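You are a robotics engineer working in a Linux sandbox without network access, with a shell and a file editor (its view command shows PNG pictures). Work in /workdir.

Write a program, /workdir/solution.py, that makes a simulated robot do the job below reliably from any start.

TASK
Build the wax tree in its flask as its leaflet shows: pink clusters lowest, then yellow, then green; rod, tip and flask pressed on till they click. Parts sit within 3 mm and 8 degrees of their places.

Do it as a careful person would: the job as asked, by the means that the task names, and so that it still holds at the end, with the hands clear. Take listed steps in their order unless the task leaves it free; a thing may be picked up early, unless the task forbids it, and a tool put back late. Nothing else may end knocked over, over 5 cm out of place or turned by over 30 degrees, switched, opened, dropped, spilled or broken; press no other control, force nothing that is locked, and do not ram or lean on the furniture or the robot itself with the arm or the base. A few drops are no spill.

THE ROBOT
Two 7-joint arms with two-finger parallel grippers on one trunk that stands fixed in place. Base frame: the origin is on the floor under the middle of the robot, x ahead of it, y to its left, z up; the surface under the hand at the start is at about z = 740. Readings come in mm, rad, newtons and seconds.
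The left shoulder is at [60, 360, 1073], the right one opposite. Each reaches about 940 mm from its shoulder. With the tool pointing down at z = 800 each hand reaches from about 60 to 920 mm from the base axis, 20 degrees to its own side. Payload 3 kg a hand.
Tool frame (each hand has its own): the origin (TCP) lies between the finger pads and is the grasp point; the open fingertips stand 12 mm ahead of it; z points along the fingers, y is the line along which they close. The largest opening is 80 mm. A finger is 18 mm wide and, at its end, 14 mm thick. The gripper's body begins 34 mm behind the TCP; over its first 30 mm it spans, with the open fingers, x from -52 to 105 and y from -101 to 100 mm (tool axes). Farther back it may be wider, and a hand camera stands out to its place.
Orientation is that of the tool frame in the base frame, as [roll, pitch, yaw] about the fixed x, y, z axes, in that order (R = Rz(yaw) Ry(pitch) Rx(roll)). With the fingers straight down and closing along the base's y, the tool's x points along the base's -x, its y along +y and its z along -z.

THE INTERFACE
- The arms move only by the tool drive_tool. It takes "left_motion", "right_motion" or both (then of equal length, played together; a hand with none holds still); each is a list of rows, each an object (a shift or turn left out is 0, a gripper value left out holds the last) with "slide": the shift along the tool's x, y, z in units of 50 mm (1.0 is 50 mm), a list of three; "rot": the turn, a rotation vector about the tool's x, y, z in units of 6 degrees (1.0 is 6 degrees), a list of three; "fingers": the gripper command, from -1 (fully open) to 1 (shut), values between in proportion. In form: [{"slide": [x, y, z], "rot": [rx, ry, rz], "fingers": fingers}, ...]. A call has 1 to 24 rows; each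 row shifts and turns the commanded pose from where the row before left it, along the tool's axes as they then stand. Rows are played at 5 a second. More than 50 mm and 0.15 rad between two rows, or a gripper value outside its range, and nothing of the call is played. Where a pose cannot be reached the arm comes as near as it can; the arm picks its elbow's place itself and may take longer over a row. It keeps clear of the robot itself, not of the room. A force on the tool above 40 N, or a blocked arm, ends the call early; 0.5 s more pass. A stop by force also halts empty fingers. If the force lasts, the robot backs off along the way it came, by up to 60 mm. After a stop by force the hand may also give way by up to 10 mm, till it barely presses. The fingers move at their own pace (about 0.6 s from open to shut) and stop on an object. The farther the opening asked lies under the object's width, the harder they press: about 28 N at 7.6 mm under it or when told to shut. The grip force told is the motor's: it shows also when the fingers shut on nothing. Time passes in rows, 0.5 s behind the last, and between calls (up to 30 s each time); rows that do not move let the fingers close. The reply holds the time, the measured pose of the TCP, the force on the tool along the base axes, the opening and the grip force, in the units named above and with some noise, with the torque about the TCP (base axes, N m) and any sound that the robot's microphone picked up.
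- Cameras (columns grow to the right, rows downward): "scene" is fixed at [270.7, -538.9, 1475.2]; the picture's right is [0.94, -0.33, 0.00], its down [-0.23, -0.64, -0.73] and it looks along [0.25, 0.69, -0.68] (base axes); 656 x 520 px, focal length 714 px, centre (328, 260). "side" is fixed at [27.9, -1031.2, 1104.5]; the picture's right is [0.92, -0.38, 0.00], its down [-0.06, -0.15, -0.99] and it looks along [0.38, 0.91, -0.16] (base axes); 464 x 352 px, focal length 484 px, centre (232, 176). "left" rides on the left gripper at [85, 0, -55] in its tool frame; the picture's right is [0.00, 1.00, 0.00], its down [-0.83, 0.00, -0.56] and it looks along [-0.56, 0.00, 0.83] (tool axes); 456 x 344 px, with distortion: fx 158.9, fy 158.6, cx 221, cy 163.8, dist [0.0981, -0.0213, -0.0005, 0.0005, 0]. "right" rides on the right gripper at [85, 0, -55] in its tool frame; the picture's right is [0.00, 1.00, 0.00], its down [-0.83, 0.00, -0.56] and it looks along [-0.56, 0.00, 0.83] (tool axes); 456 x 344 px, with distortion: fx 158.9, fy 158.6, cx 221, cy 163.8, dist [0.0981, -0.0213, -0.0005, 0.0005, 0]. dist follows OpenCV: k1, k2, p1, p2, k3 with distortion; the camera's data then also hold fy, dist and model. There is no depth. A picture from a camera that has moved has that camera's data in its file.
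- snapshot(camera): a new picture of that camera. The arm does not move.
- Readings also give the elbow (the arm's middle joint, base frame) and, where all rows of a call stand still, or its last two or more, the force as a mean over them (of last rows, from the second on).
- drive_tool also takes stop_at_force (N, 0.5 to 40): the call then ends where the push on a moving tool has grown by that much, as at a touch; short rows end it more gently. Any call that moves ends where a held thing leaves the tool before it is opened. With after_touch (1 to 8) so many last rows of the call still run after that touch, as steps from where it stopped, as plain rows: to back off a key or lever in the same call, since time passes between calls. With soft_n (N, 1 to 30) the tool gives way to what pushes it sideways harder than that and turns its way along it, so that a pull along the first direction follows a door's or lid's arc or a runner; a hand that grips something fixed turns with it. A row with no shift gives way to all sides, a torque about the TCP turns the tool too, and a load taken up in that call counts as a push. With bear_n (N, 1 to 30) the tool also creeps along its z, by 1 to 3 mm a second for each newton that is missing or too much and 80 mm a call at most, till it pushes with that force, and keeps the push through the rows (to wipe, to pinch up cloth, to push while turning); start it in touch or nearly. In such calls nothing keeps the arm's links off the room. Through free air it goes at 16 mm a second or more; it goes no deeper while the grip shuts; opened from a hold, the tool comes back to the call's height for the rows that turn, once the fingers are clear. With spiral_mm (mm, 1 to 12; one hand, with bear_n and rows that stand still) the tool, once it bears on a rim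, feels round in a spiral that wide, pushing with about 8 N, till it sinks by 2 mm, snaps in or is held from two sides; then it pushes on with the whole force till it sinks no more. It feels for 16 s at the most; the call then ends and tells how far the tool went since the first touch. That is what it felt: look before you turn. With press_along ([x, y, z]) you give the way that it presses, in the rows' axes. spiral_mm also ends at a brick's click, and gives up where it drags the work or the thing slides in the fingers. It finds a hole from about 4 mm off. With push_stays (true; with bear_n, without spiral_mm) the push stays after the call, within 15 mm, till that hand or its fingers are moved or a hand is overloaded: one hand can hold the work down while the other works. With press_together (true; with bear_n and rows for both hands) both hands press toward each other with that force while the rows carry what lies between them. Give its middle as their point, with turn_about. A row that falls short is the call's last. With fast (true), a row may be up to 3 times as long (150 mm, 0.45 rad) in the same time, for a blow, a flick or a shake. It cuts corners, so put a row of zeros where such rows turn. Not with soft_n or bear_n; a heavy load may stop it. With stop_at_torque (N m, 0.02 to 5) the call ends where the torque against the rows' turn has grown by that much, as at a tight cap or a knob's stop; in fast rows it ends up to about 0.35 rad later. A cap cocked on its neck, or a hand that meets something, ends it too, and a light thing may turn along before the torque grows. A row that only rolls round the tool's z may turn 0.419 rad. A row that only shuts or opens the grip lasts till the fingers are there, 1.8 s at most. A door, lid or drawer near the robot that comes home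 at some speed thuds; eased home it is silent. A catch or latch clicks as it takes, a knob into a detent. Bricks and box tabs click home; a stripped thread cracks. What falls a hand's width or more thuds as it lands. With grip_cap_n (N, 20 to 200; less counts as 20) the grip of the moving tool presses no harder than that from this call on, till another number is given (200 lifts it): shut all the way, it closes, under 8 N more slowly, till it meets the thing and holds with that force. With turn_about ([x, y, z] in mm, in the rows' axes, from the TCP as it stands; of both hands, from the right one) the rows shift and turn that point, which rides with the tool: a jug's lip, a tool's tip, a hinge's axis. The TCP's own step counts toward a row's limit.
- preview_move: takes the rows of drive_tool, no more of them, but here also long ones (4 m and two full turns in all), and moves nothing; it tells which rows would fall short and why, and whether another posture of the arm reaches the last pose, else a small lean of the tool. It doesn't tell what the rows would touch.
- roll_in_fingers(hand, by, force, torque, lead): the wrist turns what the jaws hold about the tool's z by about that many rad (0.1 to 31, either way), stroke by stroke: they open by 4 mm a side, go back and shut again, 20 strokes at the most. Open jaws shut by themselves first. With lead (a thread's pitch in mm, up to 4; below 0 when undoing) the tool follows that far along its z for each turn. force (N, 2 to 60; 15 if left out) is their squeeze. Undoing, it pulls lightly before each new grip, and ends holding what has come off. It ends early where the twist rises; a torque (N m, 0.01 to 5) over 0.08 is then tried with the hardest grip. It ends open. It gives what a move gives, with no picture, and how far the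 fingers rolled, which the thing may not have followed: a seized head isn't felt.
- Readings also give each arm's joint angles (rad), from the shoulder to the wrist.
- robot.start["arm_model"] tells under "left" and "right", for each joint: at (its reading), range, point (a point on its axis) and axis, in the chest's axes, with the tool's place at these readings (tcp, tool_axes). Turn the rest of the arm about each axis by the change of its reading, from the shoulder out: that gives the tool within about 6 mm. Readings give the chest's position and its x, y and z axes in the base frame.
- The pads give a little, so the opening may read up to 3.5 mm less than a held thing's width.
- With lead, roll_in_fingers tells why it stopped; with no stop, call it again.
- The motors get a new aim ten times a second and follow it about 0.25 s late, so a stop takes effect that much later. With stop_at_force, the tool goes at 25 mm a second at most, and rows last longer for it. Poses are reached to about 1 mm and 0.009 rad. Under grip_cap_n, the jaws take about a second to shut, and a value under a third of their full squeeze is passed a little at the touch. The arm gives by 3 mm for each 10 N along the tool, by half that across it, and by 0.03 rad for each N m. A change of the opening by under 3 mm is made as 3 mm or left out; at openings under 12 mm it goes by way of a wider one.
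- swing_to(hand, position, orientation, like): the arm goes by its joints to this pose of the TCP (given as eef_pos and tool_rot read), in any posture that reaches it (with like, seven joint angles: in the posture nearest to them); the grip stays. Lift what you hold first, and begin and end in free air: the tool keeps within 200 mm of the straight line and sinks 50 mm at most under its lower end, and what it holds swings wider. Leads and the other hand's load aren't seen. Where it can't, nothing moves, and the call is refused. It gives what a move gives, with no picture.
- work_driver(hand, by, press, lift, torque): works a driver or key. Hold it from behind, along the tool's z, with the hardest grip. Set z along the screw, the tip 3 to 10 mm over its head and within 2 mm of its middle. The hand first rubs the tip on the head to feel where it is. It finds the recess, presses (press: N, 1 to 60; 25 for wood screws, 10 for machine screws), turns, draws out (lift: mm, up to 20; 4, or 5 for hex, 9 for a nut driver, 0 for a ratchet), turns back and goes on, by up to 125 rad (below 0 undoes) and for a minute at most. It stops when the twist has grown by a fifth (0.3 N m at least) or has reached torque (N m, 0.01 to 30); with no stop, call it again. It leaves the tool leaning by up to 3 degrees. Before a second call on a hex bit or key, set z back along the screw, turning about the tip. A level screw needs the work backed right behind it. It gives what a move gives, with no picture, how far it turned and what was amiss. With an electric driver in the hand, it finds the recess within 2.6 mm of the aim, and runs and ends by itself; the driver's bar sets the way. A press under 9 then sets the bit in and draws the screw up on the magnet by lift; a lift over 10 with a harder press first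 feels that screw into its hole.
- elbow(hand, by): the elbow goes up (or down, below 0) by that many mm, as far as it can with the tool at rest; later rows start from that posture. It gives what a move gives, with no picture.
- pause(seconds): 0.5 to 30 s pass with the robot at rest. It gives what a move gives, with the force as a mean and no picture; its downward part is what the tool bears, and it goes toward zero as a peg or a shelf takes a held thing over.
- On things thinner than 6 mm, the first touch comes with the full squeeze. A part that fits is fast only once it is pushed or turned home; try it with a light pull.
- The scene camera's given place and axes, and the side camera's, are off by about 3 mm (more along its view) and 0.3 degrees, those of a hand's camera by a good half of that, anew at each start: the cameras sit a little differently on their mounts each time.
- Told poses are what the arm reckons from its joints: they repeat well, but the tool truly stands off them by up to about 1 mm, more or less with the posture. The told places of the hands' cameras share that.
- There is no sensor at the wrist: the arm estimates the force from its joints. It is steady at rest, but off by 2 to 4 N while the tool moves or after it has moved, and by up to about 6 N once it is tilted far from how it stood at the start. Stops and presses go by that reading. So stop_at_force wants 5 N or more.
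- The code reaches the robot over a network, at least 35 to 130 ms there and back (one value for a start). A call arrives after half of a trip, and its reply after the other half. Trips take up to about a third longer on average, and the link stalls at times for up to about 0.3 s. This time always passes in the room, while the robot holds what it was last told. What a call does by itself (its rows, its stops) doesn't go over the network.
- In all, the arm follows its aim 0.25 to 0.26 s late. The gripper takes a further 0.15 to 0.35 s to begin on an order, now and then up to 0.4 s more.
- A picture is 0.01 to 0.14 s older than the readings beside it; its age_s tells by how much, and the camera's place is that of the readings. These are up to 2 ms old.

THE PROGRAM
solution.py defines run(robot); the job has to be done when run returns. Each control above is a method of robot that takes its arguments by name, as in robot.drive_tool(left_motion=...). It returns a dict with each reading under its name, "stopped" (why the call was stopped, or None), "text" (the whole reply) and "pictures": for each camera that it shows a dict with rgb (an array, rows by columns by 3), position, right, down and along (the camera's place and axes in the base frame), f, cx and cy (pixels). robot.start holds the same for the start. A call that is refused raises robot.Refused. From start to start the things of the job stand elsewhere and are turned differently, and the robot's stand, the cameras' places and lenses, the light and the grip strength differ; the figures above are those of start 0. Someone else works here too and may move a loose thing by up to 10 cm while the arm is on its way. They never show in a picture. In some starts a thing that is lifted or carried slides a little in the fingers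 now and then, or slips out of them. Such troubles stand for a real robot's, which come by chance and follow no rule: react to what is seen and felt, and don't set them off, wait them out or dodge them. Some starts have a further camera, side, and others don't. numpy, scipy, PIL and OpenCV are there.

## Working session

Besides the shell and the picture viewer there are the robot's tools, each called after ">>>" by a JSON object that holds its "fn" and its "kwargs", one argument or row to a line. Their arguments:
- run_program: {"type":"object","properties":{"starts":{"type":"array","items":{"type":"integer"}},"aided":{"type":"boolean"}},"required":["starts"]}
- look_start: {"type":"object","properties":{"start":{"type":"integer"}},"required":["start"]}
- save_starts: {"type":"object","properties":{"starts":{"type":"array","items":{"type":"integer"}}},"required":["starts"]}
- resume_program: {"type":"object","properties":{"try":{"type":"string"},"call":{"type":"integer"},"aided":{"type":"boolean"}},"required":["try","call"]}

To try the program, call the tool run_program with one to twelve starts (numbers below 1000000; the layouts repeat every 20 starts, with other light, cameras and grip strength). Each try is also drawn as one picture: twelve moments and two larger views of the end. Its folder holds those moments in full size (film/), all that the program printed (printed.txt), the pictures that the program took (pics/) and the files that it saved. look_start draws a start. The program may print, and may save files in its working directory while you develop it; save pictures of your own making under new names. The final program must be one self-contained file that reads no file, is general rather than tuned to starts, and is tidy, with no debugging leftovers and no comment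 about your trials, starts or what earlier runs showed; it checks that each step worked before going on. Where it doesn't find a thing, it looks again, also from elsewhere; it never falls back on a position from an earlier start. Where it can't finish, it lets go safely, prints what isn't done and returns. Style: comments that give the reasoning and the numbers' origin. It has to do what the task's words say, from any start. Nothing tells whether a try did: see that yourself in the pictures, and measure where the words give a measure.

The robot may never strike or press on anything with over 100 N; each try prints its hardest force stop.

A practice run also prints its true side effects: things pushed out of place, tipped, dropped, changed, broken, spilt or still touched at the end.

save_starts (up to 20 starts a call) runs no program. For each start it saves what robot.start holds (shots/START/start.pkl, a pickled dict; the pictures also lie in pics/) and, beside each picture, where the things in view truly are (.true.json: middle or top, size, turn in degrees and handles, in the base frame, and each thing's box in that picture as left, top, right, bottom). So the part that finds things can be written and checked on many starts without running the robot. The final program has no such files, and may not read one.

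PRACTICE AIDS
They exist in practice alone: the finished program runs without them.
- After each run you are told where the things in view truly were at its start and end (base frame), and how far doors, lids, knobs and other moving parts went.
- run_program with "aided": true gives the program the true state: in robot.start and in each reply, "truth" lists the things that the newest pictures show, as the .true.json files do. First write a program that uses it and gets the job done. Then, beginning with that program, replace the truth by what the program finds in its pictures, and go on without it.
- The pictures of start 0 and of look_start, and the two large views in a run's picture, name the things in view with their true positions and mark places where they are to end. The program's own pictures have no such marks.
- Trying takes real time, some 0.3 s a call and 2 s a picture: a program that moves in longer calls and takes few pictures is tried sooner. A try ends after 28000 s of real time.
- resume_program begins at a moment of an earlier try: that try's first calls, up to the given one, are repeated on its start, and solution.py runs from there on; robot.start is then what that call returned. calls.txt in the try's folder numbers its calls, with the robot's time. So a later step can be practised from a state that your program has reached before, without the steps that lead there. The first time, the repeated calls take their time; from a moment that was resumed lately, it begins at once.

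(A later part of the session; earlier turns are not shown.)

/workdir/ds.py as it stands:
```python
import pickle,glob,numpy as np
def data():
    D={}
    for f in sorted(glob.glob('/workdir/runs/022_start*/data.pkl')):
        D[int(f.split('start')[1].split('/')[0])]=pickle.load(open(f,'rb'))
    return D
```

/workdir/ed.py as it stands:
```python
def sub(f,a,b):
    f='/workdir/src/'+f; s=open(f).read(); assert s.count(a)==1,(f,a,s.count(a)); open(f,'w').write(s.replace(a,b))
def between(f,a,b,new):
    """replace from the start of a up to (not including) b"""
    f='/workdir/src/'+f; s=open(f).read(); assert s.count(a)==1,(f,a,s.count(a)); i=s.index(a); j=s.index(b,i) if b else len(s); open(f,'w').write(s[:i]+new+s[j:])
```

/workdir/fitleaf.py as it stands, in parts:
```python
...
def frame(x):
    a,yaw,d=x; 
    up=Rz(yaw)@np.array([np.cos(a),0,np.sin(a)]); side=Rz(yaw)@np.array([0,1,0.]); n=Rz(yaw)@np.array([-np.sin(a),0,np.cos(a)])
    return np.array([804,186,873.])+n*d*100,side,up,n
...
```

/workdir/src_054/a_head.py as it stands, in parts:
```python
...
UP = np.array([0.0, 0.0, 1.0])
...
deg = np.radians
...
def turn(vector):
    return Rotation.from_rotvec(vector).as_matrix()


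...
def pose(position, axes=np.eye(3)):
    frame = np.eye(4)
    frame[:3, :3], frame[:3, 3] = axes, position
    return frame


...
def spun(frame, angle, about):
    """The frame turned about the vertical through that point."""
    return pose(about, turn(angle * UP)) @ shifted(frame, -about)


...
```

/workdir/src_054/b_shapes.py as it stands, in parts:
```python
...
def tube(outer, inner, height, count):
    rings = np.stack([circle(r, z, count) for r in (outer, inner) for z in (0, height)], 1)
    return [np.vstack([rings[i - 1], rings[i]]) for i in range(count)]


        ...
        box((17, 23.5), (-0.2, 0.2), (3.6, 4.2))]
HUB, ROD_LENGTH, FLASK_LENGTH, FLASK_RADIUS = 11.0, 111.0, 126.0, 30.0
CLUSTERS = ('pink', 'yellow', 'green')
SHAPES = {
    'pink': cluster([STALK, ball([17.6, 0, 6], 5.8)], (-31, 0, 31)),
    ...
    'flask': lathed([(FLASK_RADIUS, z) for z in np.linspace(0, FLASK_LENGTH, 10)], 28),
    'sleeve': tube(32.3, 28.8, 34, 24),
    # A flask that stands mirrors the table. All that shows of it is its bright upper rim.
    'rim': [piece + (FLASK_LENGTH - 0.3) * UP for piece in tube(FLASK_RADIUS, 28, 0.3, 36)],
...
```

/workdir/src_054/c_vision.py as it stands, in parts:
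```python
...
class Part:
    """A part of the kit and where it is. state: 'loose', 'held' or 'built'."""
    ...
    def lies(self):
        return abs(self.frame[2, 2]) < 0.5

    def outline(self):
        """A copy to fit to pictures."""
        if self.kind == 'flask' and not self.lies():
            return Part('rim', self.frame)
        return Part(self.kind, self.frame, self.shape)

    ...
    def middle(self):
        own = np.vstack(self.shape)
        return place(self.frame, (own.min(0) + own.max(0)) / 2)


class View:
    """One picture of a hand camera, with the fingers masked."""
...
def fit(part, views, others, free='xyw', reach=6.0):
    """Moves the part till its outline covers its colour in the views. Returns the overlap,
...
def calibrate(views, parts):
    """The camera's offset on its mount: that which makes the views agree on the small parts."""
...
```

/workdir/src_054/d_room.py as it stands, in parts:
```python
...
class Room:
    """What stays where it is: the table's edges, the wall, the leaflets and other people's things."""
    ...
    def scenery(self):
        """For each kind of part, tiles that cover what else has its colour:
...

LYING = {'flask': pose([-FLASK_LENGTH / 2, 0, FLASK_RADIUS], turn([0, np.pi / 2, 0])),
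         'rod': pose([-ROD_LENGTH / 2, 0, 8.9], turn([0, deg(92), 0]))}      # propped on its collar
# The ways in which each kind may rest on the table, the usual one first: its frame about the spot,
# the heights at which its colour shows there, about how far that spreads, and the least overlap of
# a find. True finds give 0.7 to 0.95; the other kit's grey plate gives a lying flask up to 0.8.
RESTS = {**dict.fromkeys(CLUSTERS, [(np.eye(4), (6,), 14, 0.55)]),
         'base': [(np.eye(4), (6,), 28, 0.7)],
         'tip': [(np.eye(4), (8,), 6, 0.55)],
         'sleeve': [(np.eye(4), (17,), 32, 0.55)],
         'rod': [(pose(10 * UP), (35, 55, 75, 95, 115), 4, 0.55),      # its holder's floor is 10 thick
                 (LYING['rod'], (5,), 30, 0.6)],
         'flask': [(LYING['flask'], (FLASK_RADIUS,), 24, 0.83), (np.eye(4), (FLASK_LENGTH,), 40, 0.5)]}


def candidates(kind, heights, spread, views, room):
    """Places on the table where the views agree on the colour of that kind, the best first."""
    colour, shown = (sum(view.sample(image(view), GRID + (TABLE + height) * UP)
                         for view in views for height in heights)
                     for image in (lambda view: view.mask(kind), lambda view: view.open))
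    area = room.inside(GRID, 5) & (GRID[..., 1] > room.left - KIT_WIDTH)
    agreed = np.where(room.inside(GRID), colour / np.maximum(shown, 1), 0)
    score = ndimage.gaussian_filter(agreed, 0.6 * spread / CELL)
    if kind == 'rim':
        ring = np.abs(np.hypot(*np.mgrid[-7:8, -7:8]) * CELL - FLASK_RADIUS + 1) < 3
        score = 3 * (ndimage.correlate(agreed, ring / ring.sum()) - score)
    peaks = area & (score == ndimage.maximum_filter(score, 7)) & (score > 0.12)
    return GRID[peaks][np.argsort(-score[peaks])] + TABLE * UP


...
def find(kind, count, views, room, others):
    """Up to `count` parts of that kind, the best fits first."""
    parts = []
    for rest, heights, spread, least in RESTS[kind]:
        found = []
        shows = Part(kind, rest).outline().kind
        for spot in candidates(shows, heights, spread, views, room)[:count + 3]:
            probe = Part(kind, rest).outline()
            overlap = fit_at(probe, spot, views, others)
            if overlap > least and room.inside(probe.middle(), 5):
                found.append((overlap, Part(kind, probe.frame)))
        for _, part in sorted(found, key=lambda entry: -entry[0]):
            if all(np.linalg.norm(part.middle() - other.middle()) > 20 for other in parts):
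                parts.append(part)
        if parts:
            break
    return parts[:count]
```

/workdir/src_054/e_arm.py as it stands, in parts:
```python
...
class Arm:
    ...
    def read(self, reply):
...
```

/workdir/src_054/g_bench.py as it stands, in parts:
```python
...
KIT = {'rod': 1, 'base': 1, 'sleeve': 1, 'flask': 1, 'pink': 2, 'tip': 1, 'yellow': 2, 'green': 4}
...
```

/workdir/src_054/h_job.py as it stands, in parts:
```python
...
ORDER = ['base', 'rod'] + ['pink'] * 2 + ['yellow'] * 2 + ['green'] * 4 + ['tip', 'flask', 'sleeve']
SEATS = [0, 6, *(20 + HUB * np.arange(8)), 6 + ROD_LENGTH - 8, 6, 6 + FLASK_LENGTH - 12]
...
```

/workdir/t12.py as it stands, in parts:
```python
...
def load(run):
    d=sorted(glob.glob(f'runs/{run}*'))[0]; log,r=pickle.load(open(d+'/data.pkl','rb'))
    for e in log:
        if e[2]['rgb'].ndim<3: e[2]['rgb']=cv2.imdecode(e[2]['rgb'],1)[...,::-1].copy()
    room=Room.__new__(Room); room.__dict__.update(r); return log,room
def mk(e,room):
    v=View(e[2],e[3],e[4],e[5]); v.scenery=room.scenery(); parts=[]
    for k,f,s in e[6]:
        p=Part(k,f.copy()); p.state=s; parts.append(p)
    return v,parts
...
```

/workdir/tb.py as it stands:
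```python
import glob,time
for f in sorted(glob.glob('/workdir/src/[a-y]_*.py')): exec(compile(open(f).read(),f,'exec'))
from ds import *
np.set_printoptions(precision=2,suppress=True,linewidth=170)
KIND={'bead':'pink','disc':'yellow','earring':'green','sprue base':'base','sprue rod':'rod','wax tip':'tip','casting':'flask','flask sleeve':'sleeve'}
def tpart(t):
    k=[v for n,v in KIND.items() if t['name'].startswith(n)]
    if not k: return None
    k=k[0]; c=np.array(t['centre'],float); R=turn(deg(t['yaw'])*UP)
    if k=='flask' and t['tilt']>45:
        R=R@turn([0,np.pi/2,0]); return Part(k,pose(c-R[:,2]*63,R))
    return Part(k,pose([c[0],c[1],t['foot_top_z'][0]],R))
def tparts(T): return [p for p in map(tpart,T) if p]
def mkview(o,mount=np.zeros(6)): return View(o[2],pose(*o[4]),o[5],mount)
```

```bash
cd /workdir; ls runs/054_start1006/pics | grep png | sed 's/_left.png//' | sort -n | tail -120 | tr '\n' ' '; cat mont.py; cat lk3.py; cat e5.py; cat rs.py
```

```text
426 430 435 445 448 456 463 469 473 478 488 496 501 513 518 526 532 539 543 548 556 567 573 579 583 588 621 629 634 653 658 667 682 688 692 697 711 714 717 720 723 726 729 732 735 740 746 750 761 764 767 770 773 776 779 782 785 790 797 801 804 807 810 813 816 819 822 825 828 833 839 844 852 855 858 861 864 867 870 873 876 881 888 892 895 898 901 904 907 910 913 916 919 924 930 934 943 946 949 952 955 958 961 964 967 972 978 982 993 996 999 1002 1005 1008 1011 1014 1017 1022 1028 1032 import cv2,glob,sys,numpy as np
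# mont.py run pattern first count [cols] [scale]
run,pat,a,n=sys.argv[1],sys.argv[2],int(sys.argv[3]),int(sys.argv[4])
cols=int(sys.argv[5]) if len(sys.argv)>5 else 3; sc=float(sys.argv[6]) if len(sys.argv)>6 else 1
d=glob.glob(f'runs/{run}*')[0]
import re
f=[x for x in sorted(glob.glob(d+'/pics/*.png')) if re.search(pat,x.split('/')[-1])]
print(len(f)); f=f[a:a+n] if a>=0 else f[a:][:n]
ims=[]
for x in f:
    im=cv2.resize(cv2.imread(x),(int(456*sc),int(344*sc)),interpolation=cv2.INTER_CUBIC if sc>1 else cv2.INTER_AREA); cv2.putText(im,x.split('/')[-1][:-4],(4,14),0,.45,(0,255,255),1); ims.append(im)
while len(ims)%cols: ims.append(ims[0]*0)
cv2.imwrite('v/a.png',np.vstack([np.hstack(ims[i:i+cols]) for i in range(0,len(ims),cols)]))
# lk3.py RUNDIR name first_call maxdist [half]
import pickle,cv2,numpy as np,sys
log,_=pickle.load(open(sys.argv[1]+'/data.pkl','rb'))
exec(''.join(open('src/'+f).read() for f in ['a_head.py','b_shapes.py','c_vision.py']))
out=[]; h=int(sys.argv[5]) if len(sys.argv)>5 else 25
for e in log:
    t=[t for t in e[7] if t['name']==sys.argv[2]]
    if t and e[0]>=int(sys.argv[3]) and np.linalg.norm(np.array(t[0]['centre'])-e[2]['position'])<float(sys.argv[4]):
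        pic={**e[2],'rgb':cv2.imdecode(e[2]['rgb'],1)[...,::-1]}
        v=View(pic,e[3],e[4],e[5]); p=v.project(np.array(t[0]['centre'])).astype(int)
        if h<p[0]<455-h and h<p[1]<343-h:
            im=cv2.resize(pic['rgb'][p[1]-h:p[1]+h,p[0]-h:p[0]+h,::-1],(160,160),interpolation=cv2.INTER_CUBIC); cv2.putText(im,'%d t%d'%(e[0],t[0]['tilt']),(2,12),0,.4,(0,255,255)); out.append(im)
out=out[:21]
while len(out)%7: out.append(out[0]*0)
cv2.imwrite('v/a.png',np.vstack([np.hstack(out[i:i+7]) for i in range(0,len(out),7)]))

_tt = tumbled_tip
def tumbled_tip(spot, views, others):
    f = _tt(spot, views, others); print('TIP', G['n'], len(views), 'views: axis', f[:3, 2], 'mid', Part('tip', f).middle(), [(t['centre'], t['yaw'], t['tilt']) for t in G['truth'] if t['name'] == 'wax tip']); return f
def _run(robot):
    job = Job(robot); job.survey(); arm = job.left
    for rep, pitch in enumerate([62, 50, 56, 45, 62]):
      try:
        tip = job.fetch('tip'); job.look(arm); print('in hand', [t['tilt'] for t in G['truth'] if t['name'] == 'wax tip'])
        for spot in job.free_spots(100):
            tools = [pose(spot + (42 if pitch > 55 else 30) * UP, hand_axes(y, deg(pitch))) for y in YAWS[rep::5]]
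            tool = job.best_pose(arm, tools, job.tops(), 36)
            if tool is not None: break
        job.travel(arm, tool); arm.go(tool, stop_at_force=8); job.release(arm, 'loose')
      except Retry as e:
        print('Retry', G['n'], e); job.let_go()
      job.survey()
# rs.py START file.py : resume-experiment build; file defines go(robot, arm)
import sys,pickle,subprocess
s=pickle.load(open(f'shots/{sys.argv[1]}/start.pkl','rb'))
subprocess.run(['./mk.sh'])
open('solution.py','a').write('\nSTART=%r\n'%{k:s[k] for k in ('arm_model','chest position','chest axes')}+'''
np.set_printoptions(precision=1,suppress=True,linewidth=200)
def tr(robot,*names):
    T=robot.snapshot(camera='left').get('truth',[])
    return ' | '.join('%s %s z%s t%s'%(t['name'],np.round(t['centre'][:2],1),t['foot_top_z'][0],t['tilt']) for t in T if any(t['name'].startswith(n) for n in names))
def run(robot):
    robot.start.update({k:v for k,v in START.items() if k not in robot.start})
    go(robot,Arm(robot,'left'))
'''+open(sys.argv[2]).read())
```

View /workdir/runs/054_start1006/film.png

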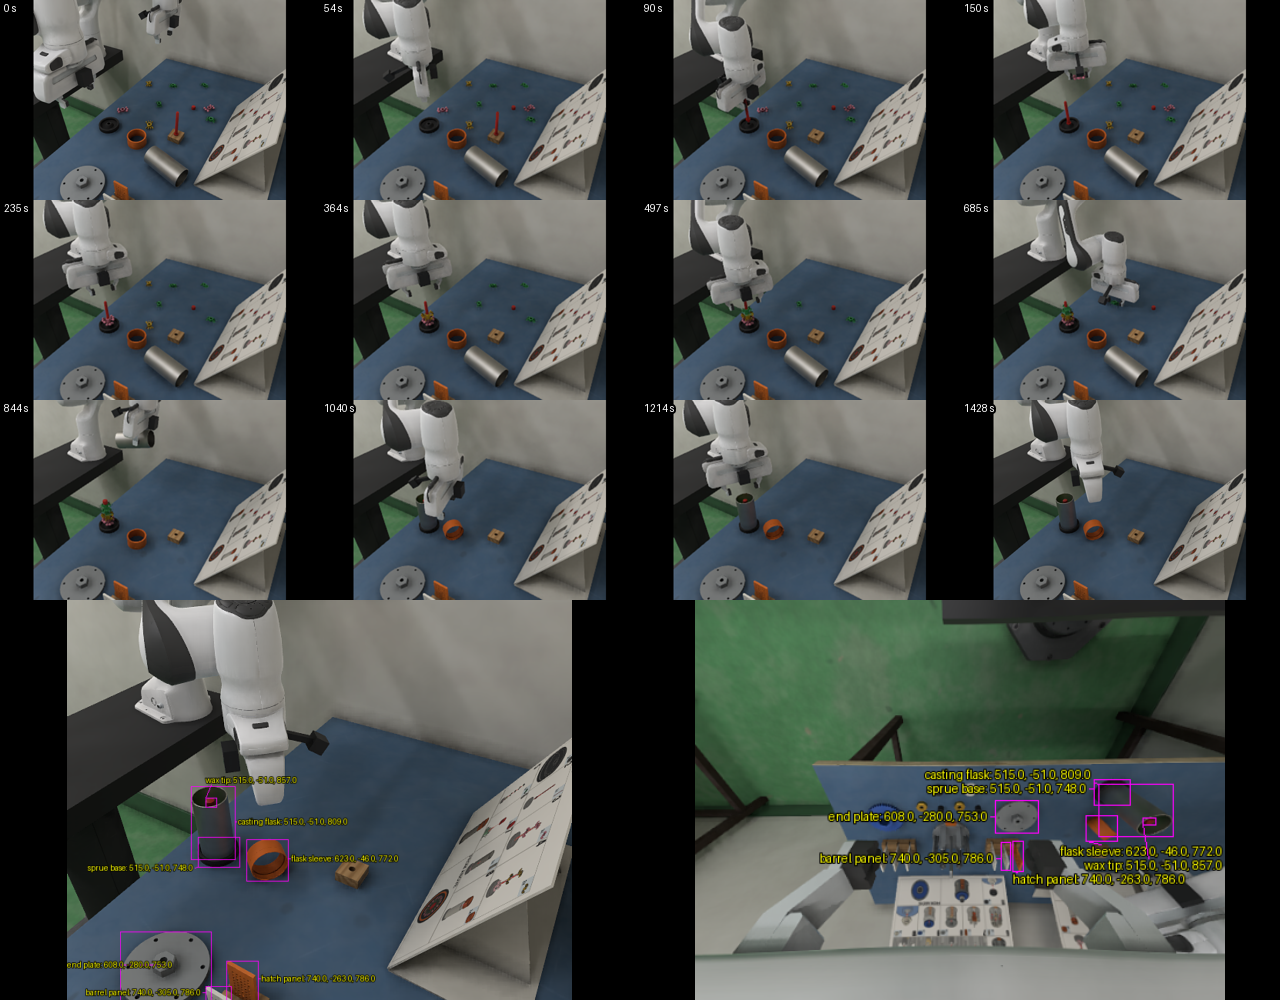

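```bash
cd /workdir; cat > m2.py <<'E'
import cv2,sys,numpy as np
# m2.py RUNDIR cols scale n n n
d,cols,sc=sys.argv[1],int(sys.argv[2]),float(sys.argv[3]); ims=[]
import glob
for n in sys.argv[4:]:
    x=glob.glob(f'{d}/pics/{int(n):03d}_*.png')[0]
    im=cv2.resize(cv2.imread(x),(int(456*sc),int(344*sc)),interpolation=cv2.INTER_CUBIC if sc>1 else cv2.INTER_AREA); cv2.putText(im,n,(4,14),0,.45,(0,255,255),1); ims.append(im)
while len(ims)%cols: ims.append(ims[0]*0)
cv2.imwrite('v/a.png',np.vstack([np.hstack(ims[i:i+cols]) for i in range(0,len(ims),cols)]))
E
python3 m2.py runs/054_start1006 3 1 692 697 740 746 750 797 839 844 888 930 934 982; sed -n 640,720p runs/054_start1006/calls.txt | tr '\n' ';'
```

```text
640 970.0 s drive_tool;641 970.1 s snapshot;642 971.1 s drive_tool;643 972.1 s drive_tool;644 973.1 s drive_tool;645 974.9 s drive_tool;646 976.2 s drive_tool;647 977.8 s drive_tool;648 979.7 s drive_tool;649 980.8 s drive_tool;650 982.2 s drive_tool;651 983.1 s drive_tool;652 985.9 s swing_to;653 986.9 s drive_tool;654 986.9 s snapshot;655 989.2 s swing_to;656 990.9 s drive_tool;657 991.0 s snapshot;658 992.7 s swing_to;659 993.7 s drive_tool;660 993.7 s snapshot;661 995.5 s swing_to;662 996.5 s drive_tool;663 996.5 s snapshot;664 999.0 s swing_to;665 1000.7 s drive_tool;666 1000.8 s snapshot;667 1002.8 s swing_to;668 1004.5 s drive_tool;669 1004.6 s snapshot;670 1008.1 s swing_to;671 1009.1 s drive_tool;672 1009.2 s snapshot;673 1012.1 s swing_to;674 1013.0 s drive_tool;675 1013.1 s snapshot;676 1016.0 s swing_to;677 1016.9 s drive_tool;678 1017.0 s snapshot;679 1022.4 s swing_to;680 1023.3 s drive_tool;681 1025.1 s drive_tool;682 1026.5 s drive_tool;683 1026.6 s snapshot;684 1027.6 s drive_tool;685 1030.5 s swing_to;686 1031.4 s drive_tool;687 1032.2 s drive_tool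;688 1033.6 s drive_tool;689 1033.7 s snapshot;690 1034.7 s drive_tool;691 1036.6 s swing_to;692 1037.5 s drive_tool;693 1037.6 s snapshot;694 1040.5 s swing_to;695 1041.5 s drive_tool;696 1043.3 s drive_tool;697 1048.7 s drive_tool;698 1049.7 s drive_tool;699 1051.3 s drive_tool;700 1052.2 s drive_tool;701 1054.7 s swing_to;702 1055.6 s drive_tool;703 1055.7 s snapshot;704 1057.2 s swing_to;705 1058.2 s drive_tool;706 1058.2 s snapshot;707 1059.8 s swing_to;708 1060.8 s drive_tool;709 1060.8 s snapshot;710 1062.6 s swing_to;711 1063.6 s drive_tool;712 1063.6 s snapshot;713 1065.3 s swing_to;714 1066.3 s drive_tool;715 1066.4 s snapshot;716 1067.9 s swing_to;717 1068.8 s drive_tool;718 1068.9 s snapshot;719 1072.0 s swing_to;720 1073.0 s drive_tool;
```

View /workdir/v/a.png

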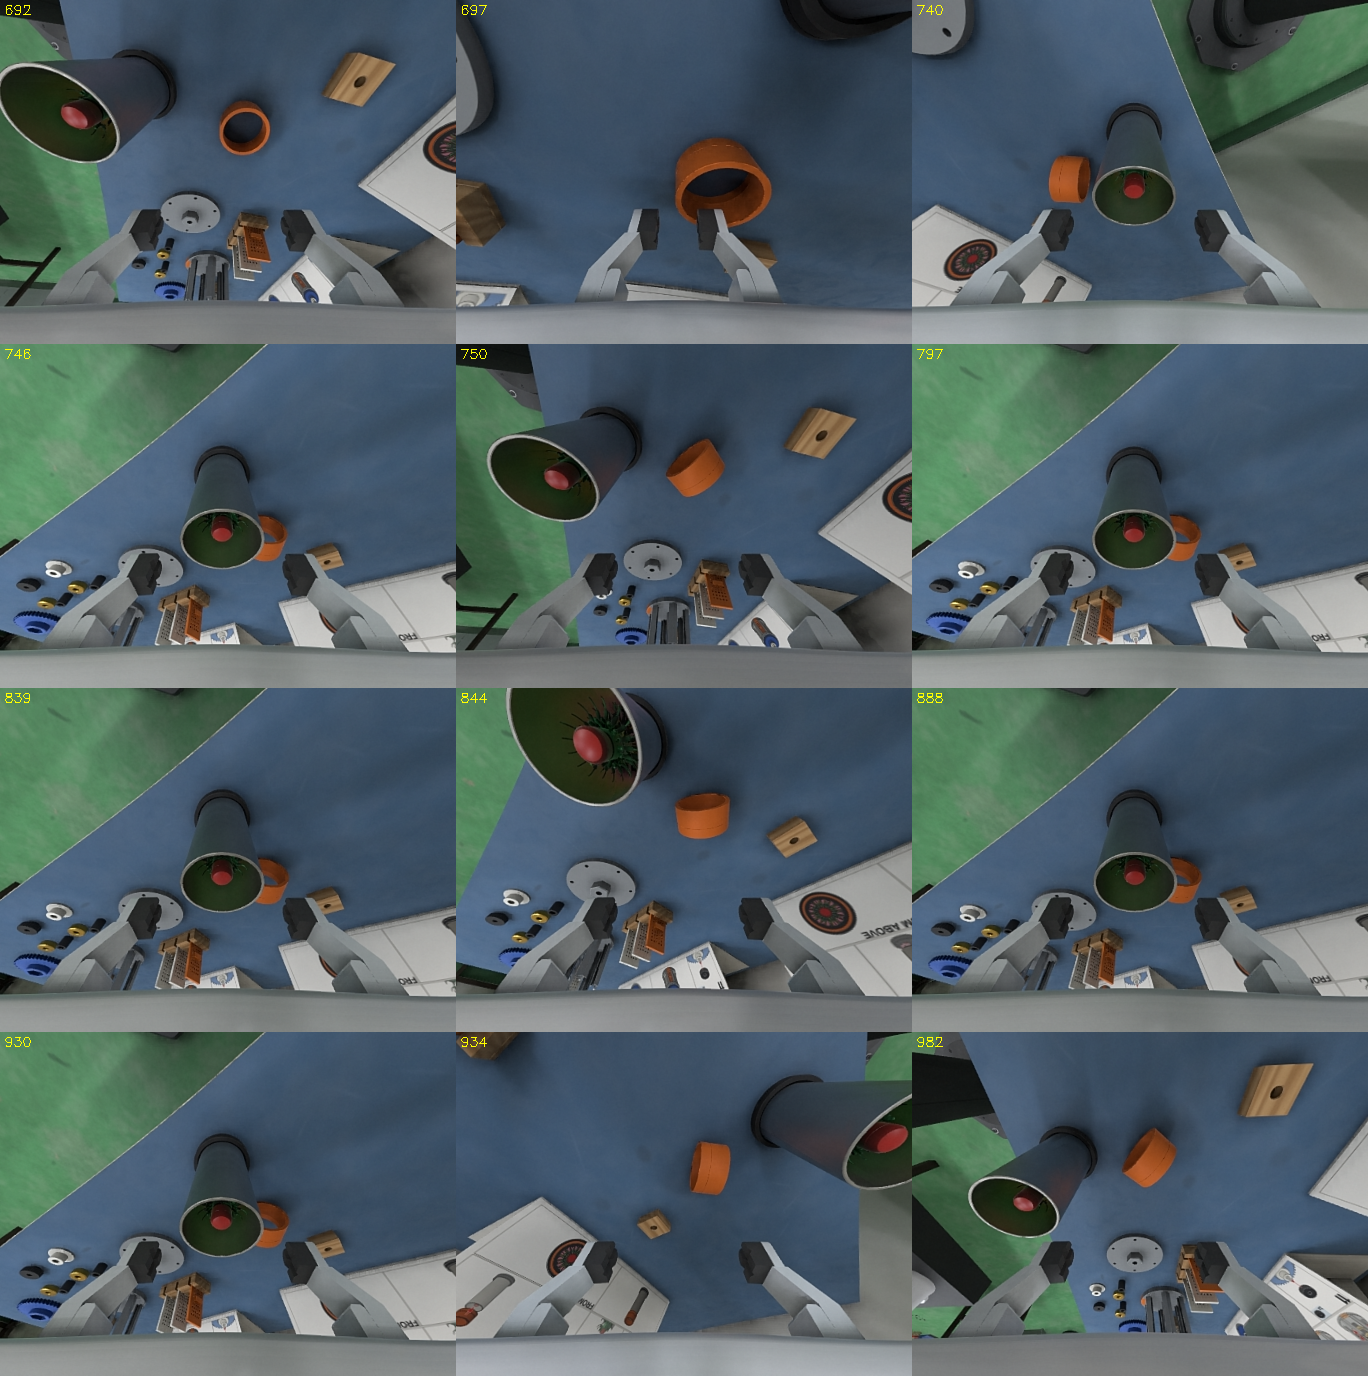

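```bash
cd /workdir; python3 - <<'E'
L=[l.split() for l in open('runs/054_start1006/calls.txt')]
prev=0; out=[]
for l in L:
    n,t,k=int(l[0]),float(l[1]),l[3]
    if n>=630:
        out.append({'drive_tool':'d','swing_to':'S','snapshot':'*%d\n'%n}.get(k,k)+('%.1f'%(t-prev) if k!='snapshot' else ''))
    prev=t
for line in ' '.join(out).split('\n'):
    if len(line.split())>3: print(line)
E
ls runs/054_start1006/pics | grep png | sed 's/_left.png//' | sort -n | tail -100 | tr '\n' ' '; cat runs/054_start1006/pics/934_left.json
```

```text
 d1.0 S4.0 d0.9 *636
 S2.9 d0.9 d1.8 d5.4 *641
 d1.0 d1.0 d1.0 d1.8 d1.3 d1.6 d1.9 d1.1 d1.4 d0.9 S2.8 d1.0 *654
 S5.4 d0.9 d1.8 d1.4 *683
 d1.0 S2.9 d0.9 d0.8 d1.4 *689
 d1.0 S1.9 d0.9 *693
 S2.9 d1.0 d1.8 d5.4 d1.0 d1.6 d0.9 S2.5 d0.9 *703
 S6.0 d0.9 d1.4 d1.5 *732
 d1.0 S2.9 d0.9 d0.8 d1.5 *738
 d1.1 S2.8 d0.9 *742
 S5.9 d0.9 d0.8 d1.5 *774
 d1.0 S2.9 d1.0 d0.7 d1.5 *780
 d1.0 S1.6 d0.9 *784
 S2.8 d1.0 d1.2 d5.6 d1.5 S2.6 d1.0 *792
 S5.8 d0.9 d2.0 d1.5 *821
 d1.0 S2.9 d1.0 d0.7 d1.5 *827
 d1.1 S2.8 d0.9 *831
 S5.7 d1.0 d0.7 d1.5 *863
 d1.0 S2.9 d1.0 d0.8 d1.4 *869
 d1.0 S2.8 d1.0 *873
 S7.2 d1.0 d1.3 d5.9 d1.5 S5.0 d0.9 *881
 S5.4 d1.0 d1.1 d1.5 *910
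 d1.0 S2.8 d1.0 d0.8 d1.4 *916
 d1.0 S2.2 d1.0 *920
 S3.0 d1.0 d1.5 d5.4 d2.4 d1.5 d1.0 S4.2 d1.0 *930
 S6.0 d0.9 d1.6 d1.4 *959
 d1.0 S2.9 d0.9 d0.8 d1.4 *965
 d1.1 S1.4 d1.0 *969
 S2.9 d1.0 d1.4 d5.9 d1.6
556 567 573 579 583 588 621 629 634 653 658 667 682 688 692 697 711 714 717 720 723 726 729 732 735 740 746 750 761 764 767 770 773 776 779 782 785 790 797 801 804 807 810 813 816 819 822 825 828 833 839 844 852 855 858 861 864 867 870 873 876 881 888 892 895 898 901 904 907 910 913 916 919 924 930 934 943 946 949 952 955 958 961 964 967 972 978 982 993 996 999 1002 1005 1008 1011 1014 1017 1022 1028 1032 {"position": [611.2, -143.0, 969.2], "right": [-0.8663, 0.4996, 0.001], "down": [0.4153, 0.719, 0.5573], "along": [0.2777, 0.4832, -0.8303], "f": 158.9, "cx": 221.0, "cy": 163.8, "fy": 158.6, "dist": [0.0981, -0.0213, -0.0005, 0.0005, 0], "model": "radial", "age_s": 0.024}
```

```bash
cd /workdir; cat slips.py; python3 slips.py 'runs/0[345]*' 2>&1 | tail -70; python3 - <<'E'
import cv2,numpy as np
d='runs/054_start1006/pics/'
def crop(n,x,y,h): return cv2.resize(cv2.imread(d+'%d_left.png'%n)[y-h:y+h,x-h:x+h],(440,440),interpolation=cv2.INTER_CUBIC)
cv2.imwrite('v/a.png',np.vstack([np.hstack([crop(697,267,183,55),crop(692,245,127,36),crop(750,240,123,36)]),np.hstack([crop(844,247,127,36),crop(934,254,136,36),crop(740,158,178,36)])]))
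E
```

```text
import pickle,re,glob,sys
import numpy as np
N={'rod':'sprue rod','flask':'casting flask','tip':'wax tip','base':'sprue base','sleeve':'flask sleeve'}
for d in sorted(sum((glob.glob(f'runs/{r}_*') for r in sys.argv[1:]),[])):
    try: L=open(d+'/log.txt').read().splitlines(); open(d+'/data.pkl')
    except: continue
    log=None
    for i,l in enumerate(L):
        if 'PICK' in l: pick=l
        if 'holds' in l: hold=l
        if 'STOP' in l and 'left the tool' in l:
            n=int(l[1:].split()[0]); k=pick.split()[4]
            if k not in N: continue
            if log is None: log,_=pickle.load(open(d+'/data.pkl','rb'))
            aft=[(e[0],t) for e in log if e[0]>n for t in e[7] if t['name']==N[k]]
            T=[x.split() for x in open(d+'/calls.txt')]; tt={int(x[0]):float(x[1]) for x in T if x and x[0].isdigit()}
            print(d[5:],k,l.split()[3][:5],'dt %.1f'%(tt[n]-tt[int(hold[1:].split()[0])]),'from',re.search(r'\w \[(.*?)\]',pick).group(1),'at',re.search(r'tool \[(.*?)\]',l).group(1),'->',aft and (aft[0][1]['centre'],aft[0][1]['tilt']))
```

View /workdir/v/a.png

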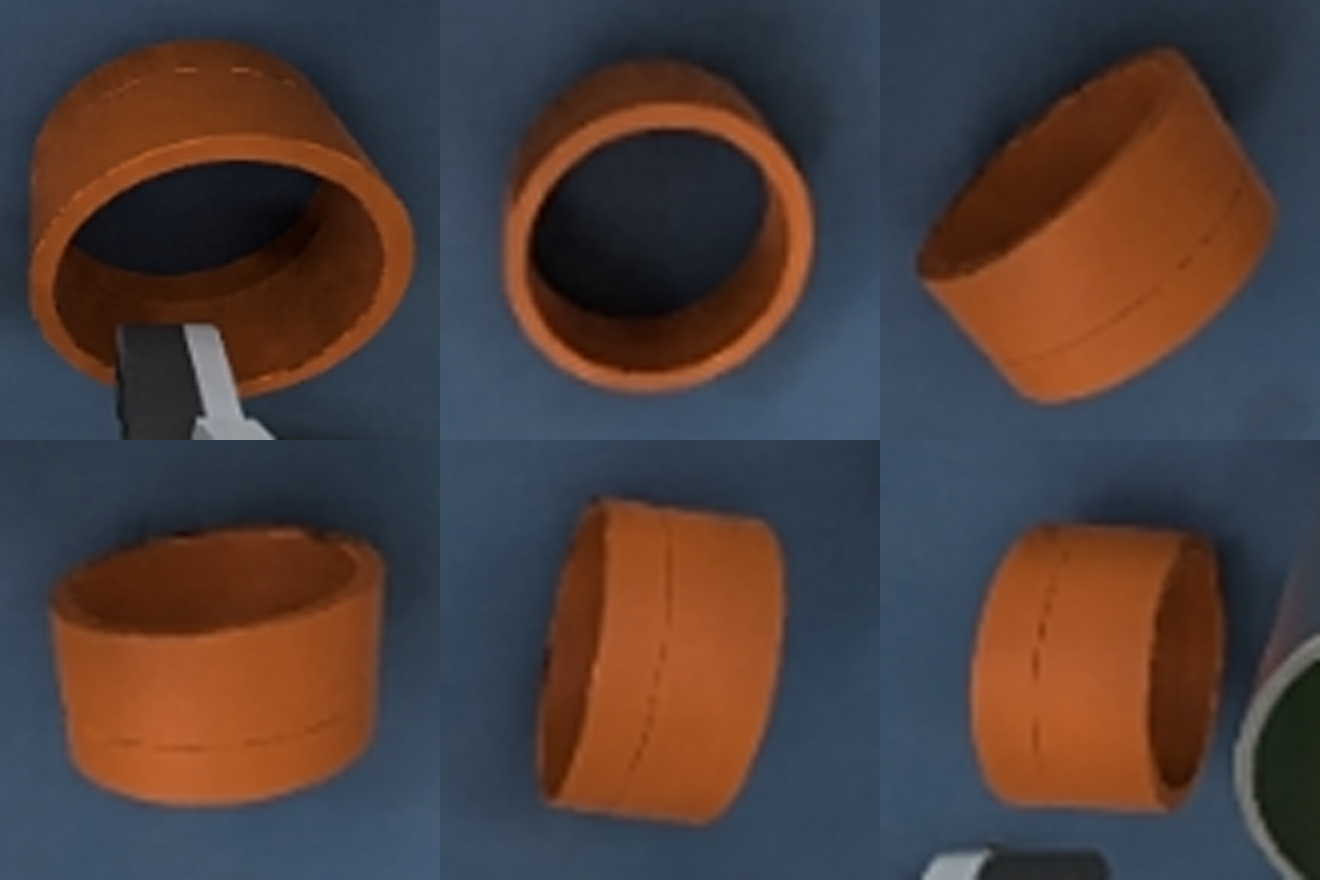

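```bash
cd /workdir; python3 slips.py 036 037 040 042 044 045 047 048 053 2>&1 | cut -c1-170; cat t12.py | head -40; nproc
```

```text
044_start29 rod swing dt 4.8 from 555.6  20.2 810.5 at 554.6, 173.2, 994.9 -> ([471.0, 236.0, 747.0], 92)
044_start29 flask drive dt 2.2 from 390.4 -70.3 770.  at 355.5, -93.4, 814.2 -> ([390.0, -69.0, 770.0], 90)
044_start29 flask drive dt 6.0 from 391.1 -71.6 770.  at 418.1, -53.8, 856.4 -> ([390.0, -66.0, 770.0], 90)
044_start41 flask drive dt 4.5 from 569.8  49.6 770.  at 569.8, 53.9, 844.7 -> ([570.0, 49.0, 770.0], 90)
044_start43 rod drive dt 12.4 from 605.6 120.4 810.5 at 469.4, 351.2, 885.7 -> ([469.0, 350.0, 803.0], 0)
044_start72 base drive dt 2.9 from 625.1  95.9 748.5 at 624.0, 96.9, 889.9 -> ([627.0, 95.0, 748.0], 0)
045_start204 base drive dt 3.5 from 722.5 251.1 748.5 at 721.6, 251.7, 922.1 -> ([744.0, 262.0, 748.0], 0)
045_start211 rod drive dt 8.9 from 555.3  19.4 810.5 at 328.6, -88.6, 952.5 -> ([330.0, -90.0, 803.0], 0)
045_start211 tip swing dt 5.1 from 553.9 205.3 746.1 at 429.8, -8.4, 923.8 -> ([448.0, 5.0, 747.0], 0)
045_start211 flask drive dt 2.8 from 639.9 178.2 770.  at 638.0, 176.9, 887.4 -> ([640.0, 179.0, 770.0], 90)
045_start219 rod drive dt 11.3 from 754.6  20.8 810.5 at 650.3, 329.1, 880.3 -> ([651.0, 328.0, 803.0], 0)
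045_start219 flask drive dt 7.1 from 570.   70.4 770.  at 615.9, 114.7, 859.9 -> ([638.0, 139.0, 803.0], 180)
045_start219 flask drive dt 3.0 from 637.6 139.6 803.  at 637.8, 139.9, 962.6 -> ([638.0, 139.0, 828.0], 180)
048_start326 flask swing dt 6.6 from  791.7 -119.6  770.  at 330.1, 330.0, 1120.8 -> ([381.0, 303.0, 30.0], 90)
053_start326 flask drive dt 2.2 from  790.9 -120.3  770.  at 330.2, 329.6, 1119.4 -> ([794.0, -102.0, 770.0], 90)
053_start346 tip drive dt 3.1 from 743.  200.6 746.1 at 742.4, 200.1, 899.7 -> ([738.0, 200.0, 747.0], 0)
053_start346 flask drive dt 2.0 from 570.4 310.5 770.  at 592.7, 344.8, 814.4 -> ([569.0, 308.0, 770.0], 90)
# single-view fits started from the truth, errors in tool axes
import sys
exec(open('tb.py').read())
KIND={'bead':'pink','disc':'yellow','earring':'green'}
def load(run):
    d=sorted(glob.glob(f'runs/{run}*'))[0]; log,r=pickle.load(open(d+'/data.pkl','rb'))
    for e in log:
        if e[2]['rgb'].ndim<3: e[2]['rgb']=cv2.imdecode(e[2]['rgb'],1)[...,::-1].copy()
    room=Room.__new__(Room); room.__dict__.update(r); return log,room
def mk(e,room):
    v=View(e[2],e[3],e[4],e[5]); v.scenery=room.scenery(); parts=[]
    for k,f,s in e[6]:
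        p=Part(k,f.copy()); p.state=s; parts.append(p)
    return v,parts
def truth(e,p):
    c=[t for t in e[7] if KIND.get(t['name'].split()[0])==p.kind]
    if not c: return None
    t=min(c,key=lambda t:np.linalg.norm(p.middle()-t['centre']))
    return t if np.linalg.norm(p.middle()-t['centre'])<6 else None
if __name__=='__main__':
  for run in sys.argv[1:]:
    log,room=load(run); res={}
    print(run,'mount',log[-1][5][:3].round(2),np.degrees(log[-1][5][3:]).round(2))
    for e in log:
        if e[3][2,2]>-0.999 or not e[5].any(): continue
        for i,(k,f,s) in enumerate(e[6]):
            if k not in CLUSTERS or s=='built' or np.linalg.norm((f-e[3])[:2,3])>6: continue
            v,parts=mk(e,room); p=parts[i]; t=truth(e,p)
            if t is None or t['tilt']>1: continue
            h=e[3][2,3]-740
            tag=('air' if h>50 else 'grip') if s=='held' else ('high' if h>80 else 'low')
            prior=(p.frame[:2,3]-t['centre'][:2])@e[3][:2,:2]; pz=p.frame[2,3]-t['foot_top_z'][0]
            p.frame=pose([*t['centre'][:2],t['foot_top_z'][0]],turn(deg(t['yaw'])*UP)); f0=p.frame.copy()
            if fit(p,[v],parts,'xyw',3) is None: continue
            d=(p.frame-f0)[:2,3]
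            res.setdefault(tag,[]).append([*(d@e[3][:2,:2]),*d,np.degrees(wrap(yaw_of(p.frame)-yaw_of(f0))),*prior,pz])
    for tag in ('high','low','grip','air'):
        a=np.array(res[tag]); print('  %-5s n %2d toolx,tooly,wx,wy,yaw,priorx,priory,priorz'%(tag,len(a)),np.median(a,0).round(1),'sd',a.std(0).round(1))
2
```

```bash
cd /workdir; cat tb.py; cat > t30.py <<'E'
# sleeve shape + which way up, from dev logs
import sys
exec(open('t12.py').read().split("if __name__")[0])
import os
if not os.path.exists('/tmp/sleeve.pkl'):
    D=[]
    for d in sorted(glob.glob('runs/053_*')+glob.glob('runs/048_*')):
        try: log,room=load(d[5:])
        except Exception as e: print(d,e); continue
        es=[]
        for e in log:
            s=[x for x in e[6] if x[0]=='sleeve' and x[2]=='loose']
            if s and e[1]=='left' and e[5].any() and np.linalg.norm(s[0][1][:3,3]-e[2]['position'])<300: es.append(e)
        D.append((d,room.__dict__,es[-2:],es[:-2][::6]))
    pickle.dump(D,open('/tmp/sleeve.pkl','wb'))
D=pickle.load(open('/tmp/sleeve.pkl','rb'))
def shape(o,ri,rf,h=34,s=12): return tube(o,rf,s,24)+[p+s*UP for p in tube(o,ri,h-s,24)]
S=[]
for d,r,two,more in D:
    room=Room.__new__(Room); room.__dict__.update(r)
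    vs=[mk(e,room) for e in two]; S.append((d,[v for v,_ in vs],vs[-1][1]))
for par in [(32.3,28.8,28.8),(32.3,27.5,30.5),(32.3,30.5,27.5),(32.3,27,30.5),(32.3,28,30.5),(32.3,27.5,31),(32.3,27.5,30),(32.8,27.5,30.5),(31.8,27.5,30.5)]:
    ov=[]
    for d,vs,parts in S:
        p=[p for p in parts if p.kind=='sleeve'][0]
        q=Part('sleeve',p.frame,shape(*par)); ov.append(fit(q,vs,[o for o in parts if o is not p],'xy',3) or 0)
    print(par,'%.4f'%np.mean(ov),(np.array(ov)*1000).astype(int))
E
time python3 t30.py
```

```text
import glob,time
for f in sorted(glob.glob('/workdir/src/[a-y]_*.py')): exec(compile(open(f).read(),f,'exec'))
from ds import *
np.set_printoptions(precision=2,suppress=True,linewidth=170)
KIND={'bead':'pink','disc':'yellow','earring':'green','sprue base':'base','sprue rod':'rod','wax tip':'tip','casting':'flask','flask sleeve':'sleeve'}
def tpart(t):
    k=[v for n,v in KIND.items() if t['name'].startswith(n)]
    if not k: return None
    k=k[0]; c=np.array(t['centre'],float); R=turn(deg(t['yaw'])*UP)
    if k=='flask' and t['tilt']>45:
        R=R@turn([0,np.pi/2,0]); return Part(k,pose(c-R[:,2]*63,R))
    return Part(k,pose([c[0],c[1],t['foot_top_z'][0]],R))
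def tparts(T): return [p for p in map(tpart,T) if p]
def mkview(o,mount=np.zeros(6)): return View(o[2],pose(*o[4]),o[5],mount)
(32.3, 28.8, 28.8) 0.9206 [932 928 910 928 916 925 920 932 894 923 904 907 927 923 920 928 926 929 928 934 911 885 921 928]
(32.3, 27.5, 30.5) 0.9435 [958 946 934 950 943 942 950 953 910 950 931 918 948 949 942 949 950 951 955 952 938 913 947 952]
(32.3, 30.5, 27.5) 0.8864 [895 892 875 893 882 903 884 899 866 888 869 877 893 887 885 893 891 895 892 902 876 850 885 892]
(32.3, 27, 30.5) 0.9415 [956 940 933 949 942 941 948 950 909 948 931 916 945 948 941 946 947 946 953 946 942 914 944 950]
(32.3, 28, 30.5) 0.9417 [956 948 932 949 940 941 945 952 909 947 927 919 946 947 941 949 949 950 952 955 933 908 944 950]
(32.3, 27.5, 31) 0.9468 [962 949 937 954 947 945 954 956 912 954 933 921 951 952 946 953 954 955 958 956 940 916 950 955]
(32.3, 27.5, 30) 0.9399 [954 942 930 947 940 939 945 949 908 946 927 915 945 944 939 945 947 948 951 948 935 909 943 948]
(32.8, 27.5, 30.5) 0.9332 [950 941 919 940 931 928 941 942 896 944 924 904 941 939 932 940 938 939 949 939 930 904 932 944]
(31.8, 27.5, 30.5) 0.9421 [953 936 936 947 946 951 945 951 920 944 927 930 940 945 939 945 952 951 947 954 933 912 951 946]
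real	0m13.111s
user	0m12.742s
sys	0m0.359s
```

```bash
cd /workdir; cat > /tmp/p.py <<'E'
from ed import *
sub('b_shapes.py',"""HUB, ROD_LENGTH, FLASK_LENGTH, FLASK_RADIUS = 11.0, 111.0, 126.0, 30.0
""","""HUB, ROD_LENGTH, FLASK_LENGTH, FLASK_RADIUS = 11.0, 111.0, 126.0, 30.0
SLEEVE_LENGTH, SLEEVE_RADIUS = 34.0, 32.2
""")
sub('b_shapes.py',"""    'sleeve': tube(32.3, 28.8, 34, 24),
""","""    'sleeve': tube(SLEEVE_RADIUS, 31, 12, 24)       # its foot is thin-walled and goes over the flask
    + [piece + 12 * UP for piece in tube(SLEEVE_RADIUS, 27.6, SLEEVE_LENGTH - 12, 24)],
""")
between('d_room.py',"LYING = {","def candidates",'''LYING = {'flask': pose([-FLASK_LENGTH / 2, 0, FLASK_RADIUS], turn([0, np.pi / 2, 0])),
         'sleeve': pose([-SLEEVE_LENGTH / 2, 0, SLEEVE_RADIUS], turn([0, np.pi / 2, 0])),
         'rod': pose([-ROD_LENGTH / 2, 0, 8.9], turn([0, deg(92), 0]))}      # propped on its collar
# The ways in which each kind may rest on the table, the usual one first: its frames about the spot,
# the heights at which its colour shows there, about how far that spreads, and the least overlap of
# a find. True finds give 0.7 to 0.95; the other kit's grey plate gives a lying flask up to 0.8.
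RESTS = {**dict.fromkeys(CLUSTERS, [([np.eye(4)], (6,), 14, 0.55)]),
         'base': [([np.eye(4)], (6,), 28, 0.7)],
         'tip': [([np.eye(4)], (8,), 6, 0.55)],
         'sleeve': [([np.eye(4), LYING['sleeve']], (17, 32), 32, 0.55)],
         'rod': [([pose(10 * UP)], (35, 55, 75, 95, 115), 4, 0.55),    # its holder's floor is 10 thick
                 ([LYING['rod']], (5,), 30, 0.6)],
         'flask': [([LYING['flask']], (FLASK_RADIUS,), 24, 0.83),
                   ([np.eye(4)], (FLASK_LENGTH,), 40, 0.5)]}


''')
sub('d_room.py',"""    for rest, heights, spread, least in RESTS[kind]:
        found = []
        shows = Part(kind, rest).outline().kind
        for spot in candidates(shows, heights, spread, views, room)[:count + 3]:
""","""    for rests, heights, spread, least in RESTS[kind]:
        found = []
        spots = candidates(Part(kind, rests[0]).outline().kind, heights, spread, views, room)
        for spot, rest in itertools.product(spots[:count + 3], rests):
""")
E
python3 /tmp/p.py 2>&1 || (cp /tmp/p.py p_tmp.py; python3 p_tmp.py; rm p_tmp.py)
cat > t31.py <<'E'
# 1006 pictures offline: mount, lying sleeve
import sys,json,pickle
exec(open('tb.py').read())
d='runs/054_start1006/pics/'
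N=sorted(int(f.split('/')[-1].split('_')[0]) for f in glob.glob(d+'*_left.png'))
def view(n,mount,opening=80):
    c=json.load(open(d+'%03d_left.json'%n)); c['rgb']=cv2.imread(d+'%03d_left.png'%n)[...,::-1].copy()
    A=np.array([c['right'],c['down'],c['along']]).T; B=np.array([[0,1,0],[-.829,0,-.559],[-.559,0,.829]]).T
    R=A@B.T; tool=pose(np.array(c['position'])-R@[85,0,-55],R)
    return View(c,tool,opening,mount)
print(N[:12])
vs=[view(n,np.zeros(6)) for n in N[1:10]]; room=Room(vs[:6])
for v in vs: v.scenery=room.scenery()
parts=[]
for k,c in KIT.items(): parts+=find(k,c,vs[:6],room,parts)
mount=calibrate(vs,parts); print(len(parts),mount.tolist())
base=[p for p in parts if p.kind=='base'][0]; print(base.frame[:3,3])
built=[Part(k,pose(np.array([515,-51,740+s]))) for k,s in zip(ORDER[:-1],SEATS)]
for p in built: p.state='built'
_fa=fit_at
def fit_at(p,*a):
    o=_fa(p,*a); print('   ',p.lies(),p.middle(),p.frame[:3,2],'%.3f'%o); return o
for first in (711,761,804,852,895,943,993):
    i=N.index(first); vs=[view(n,mount,25 if first not in (804,895) else 80) for n in N[i:i+9]]
    print(first); s,=find('sleeve',1,vs,room,built)
    print('  ends',[round(fit(Part('sleeve',f),vs,built,'xyw',3),3) for f in (s.frame,spun(s.frame,np.pi,s.middle()))])
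E
time python3 t31.py
```

```text
[0, 6, 9, 13, 16, 20, 23, 28, 31, 35, 41, 49]
13 [-0.8042185962430062, 1.340312456438353, -1.0572753686856249, 0.0001832231468483137, -0.00017262380938972292, 0.0014663053172243945]
[513.84 -50.42 740.  ]
711
    False [633.52 -58.3  757.  ] [0. 0. 1.] 0.734
    True [623.3 -48.6 772.2] [-0.78  0.62  0.  ] 0.960
    False [747.02  15.19 757.  ] [0. 0. 1.] 0.365
    True [750.35  17.73 772.2 ] [-0.24  0.97  0.  ] 0.435
  ends [0.963, 0.957]
761
    False [628.38 -59.21 757.  ] [0. 0. 1.] 0.728
    True [622.43 -45.99 772.2 ] [-0.78  0.63  0.  ] 0.963
    False [742.59  28.58 757.  ] [0. 0. 1.] 0.343
    True [743.1   26.91 772.2 ] [0.58 0.82 0.  ] 0.452
  ends [0.968, 0.964]
804
    False [629.61 -54.23 757.  ] [0. 0. 1.] 0.616
    True [622.37 -46.03 772.2 ] [-0.79  0.62  0.  ] 0.969
    False [737.12  19.58 757.  ] [0. 0. 1.] 0.323
    True [742.88  24.34 772.2 ] [0.22 0.97 0.  ] 0.456
  ends [0.975, 0.974]
852
    False [631.82 -56.2  757.  ] [0. 0. 1.] 0.710
    True [622.42 -45.96 772.2 ] [-0.78  0.63  0.  ] 0.958
    False [761.2   20.16 757.  ] [0. 0. 1.] 0.396
    True [754.15  17.21 772.2 ] [0.09 1.   0.  ] 0.471
  ends [0.955, 0.944]
895
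    False [628.74 -53.08 757.  ] [0. 0. 1.] 0.676
    True [622.04 -45.87 772.2 ] [-0.77  0.64  0.  ] 0.967
    False [754.43  32.09 757.  ] [0. 0. 1.] 0.379
    True [750.82  19.5  772.2 ] [-0.29  0.96  0.  ] 0.471
  ends [0.97, 0.968]
943
    False [633.19 -56.13 757.  ] [0. 0. 1.] 0.730
    True [623.1 -46.4 772.2] [-0.77  0.64  0.  ] 0.960
    False [746.86  15.85 757.  ] [0. 0. 1.] 0.367
    True [750.25  17.49 772.2 ] [-0.23  0.97  0.  ] 0.441
  ends [0.963, 0.955]
993
    False [628.76 -59.83 757.  ] [0. 0. 1.] 0.726
    True [622.85 -46.39 772.2 ] [-0.76  0.65  0.  ] 0.961
    False [741.07  30.07 757.  ] [0. 0. 1.] 0.348
    True [743.51  27.05 772.2 ] [0.58 0.81 0.  ] 0.448
  ends [0.966, 0.962]
real	0m14.557s
user	0m13.980s
sys	0m0.413s
```

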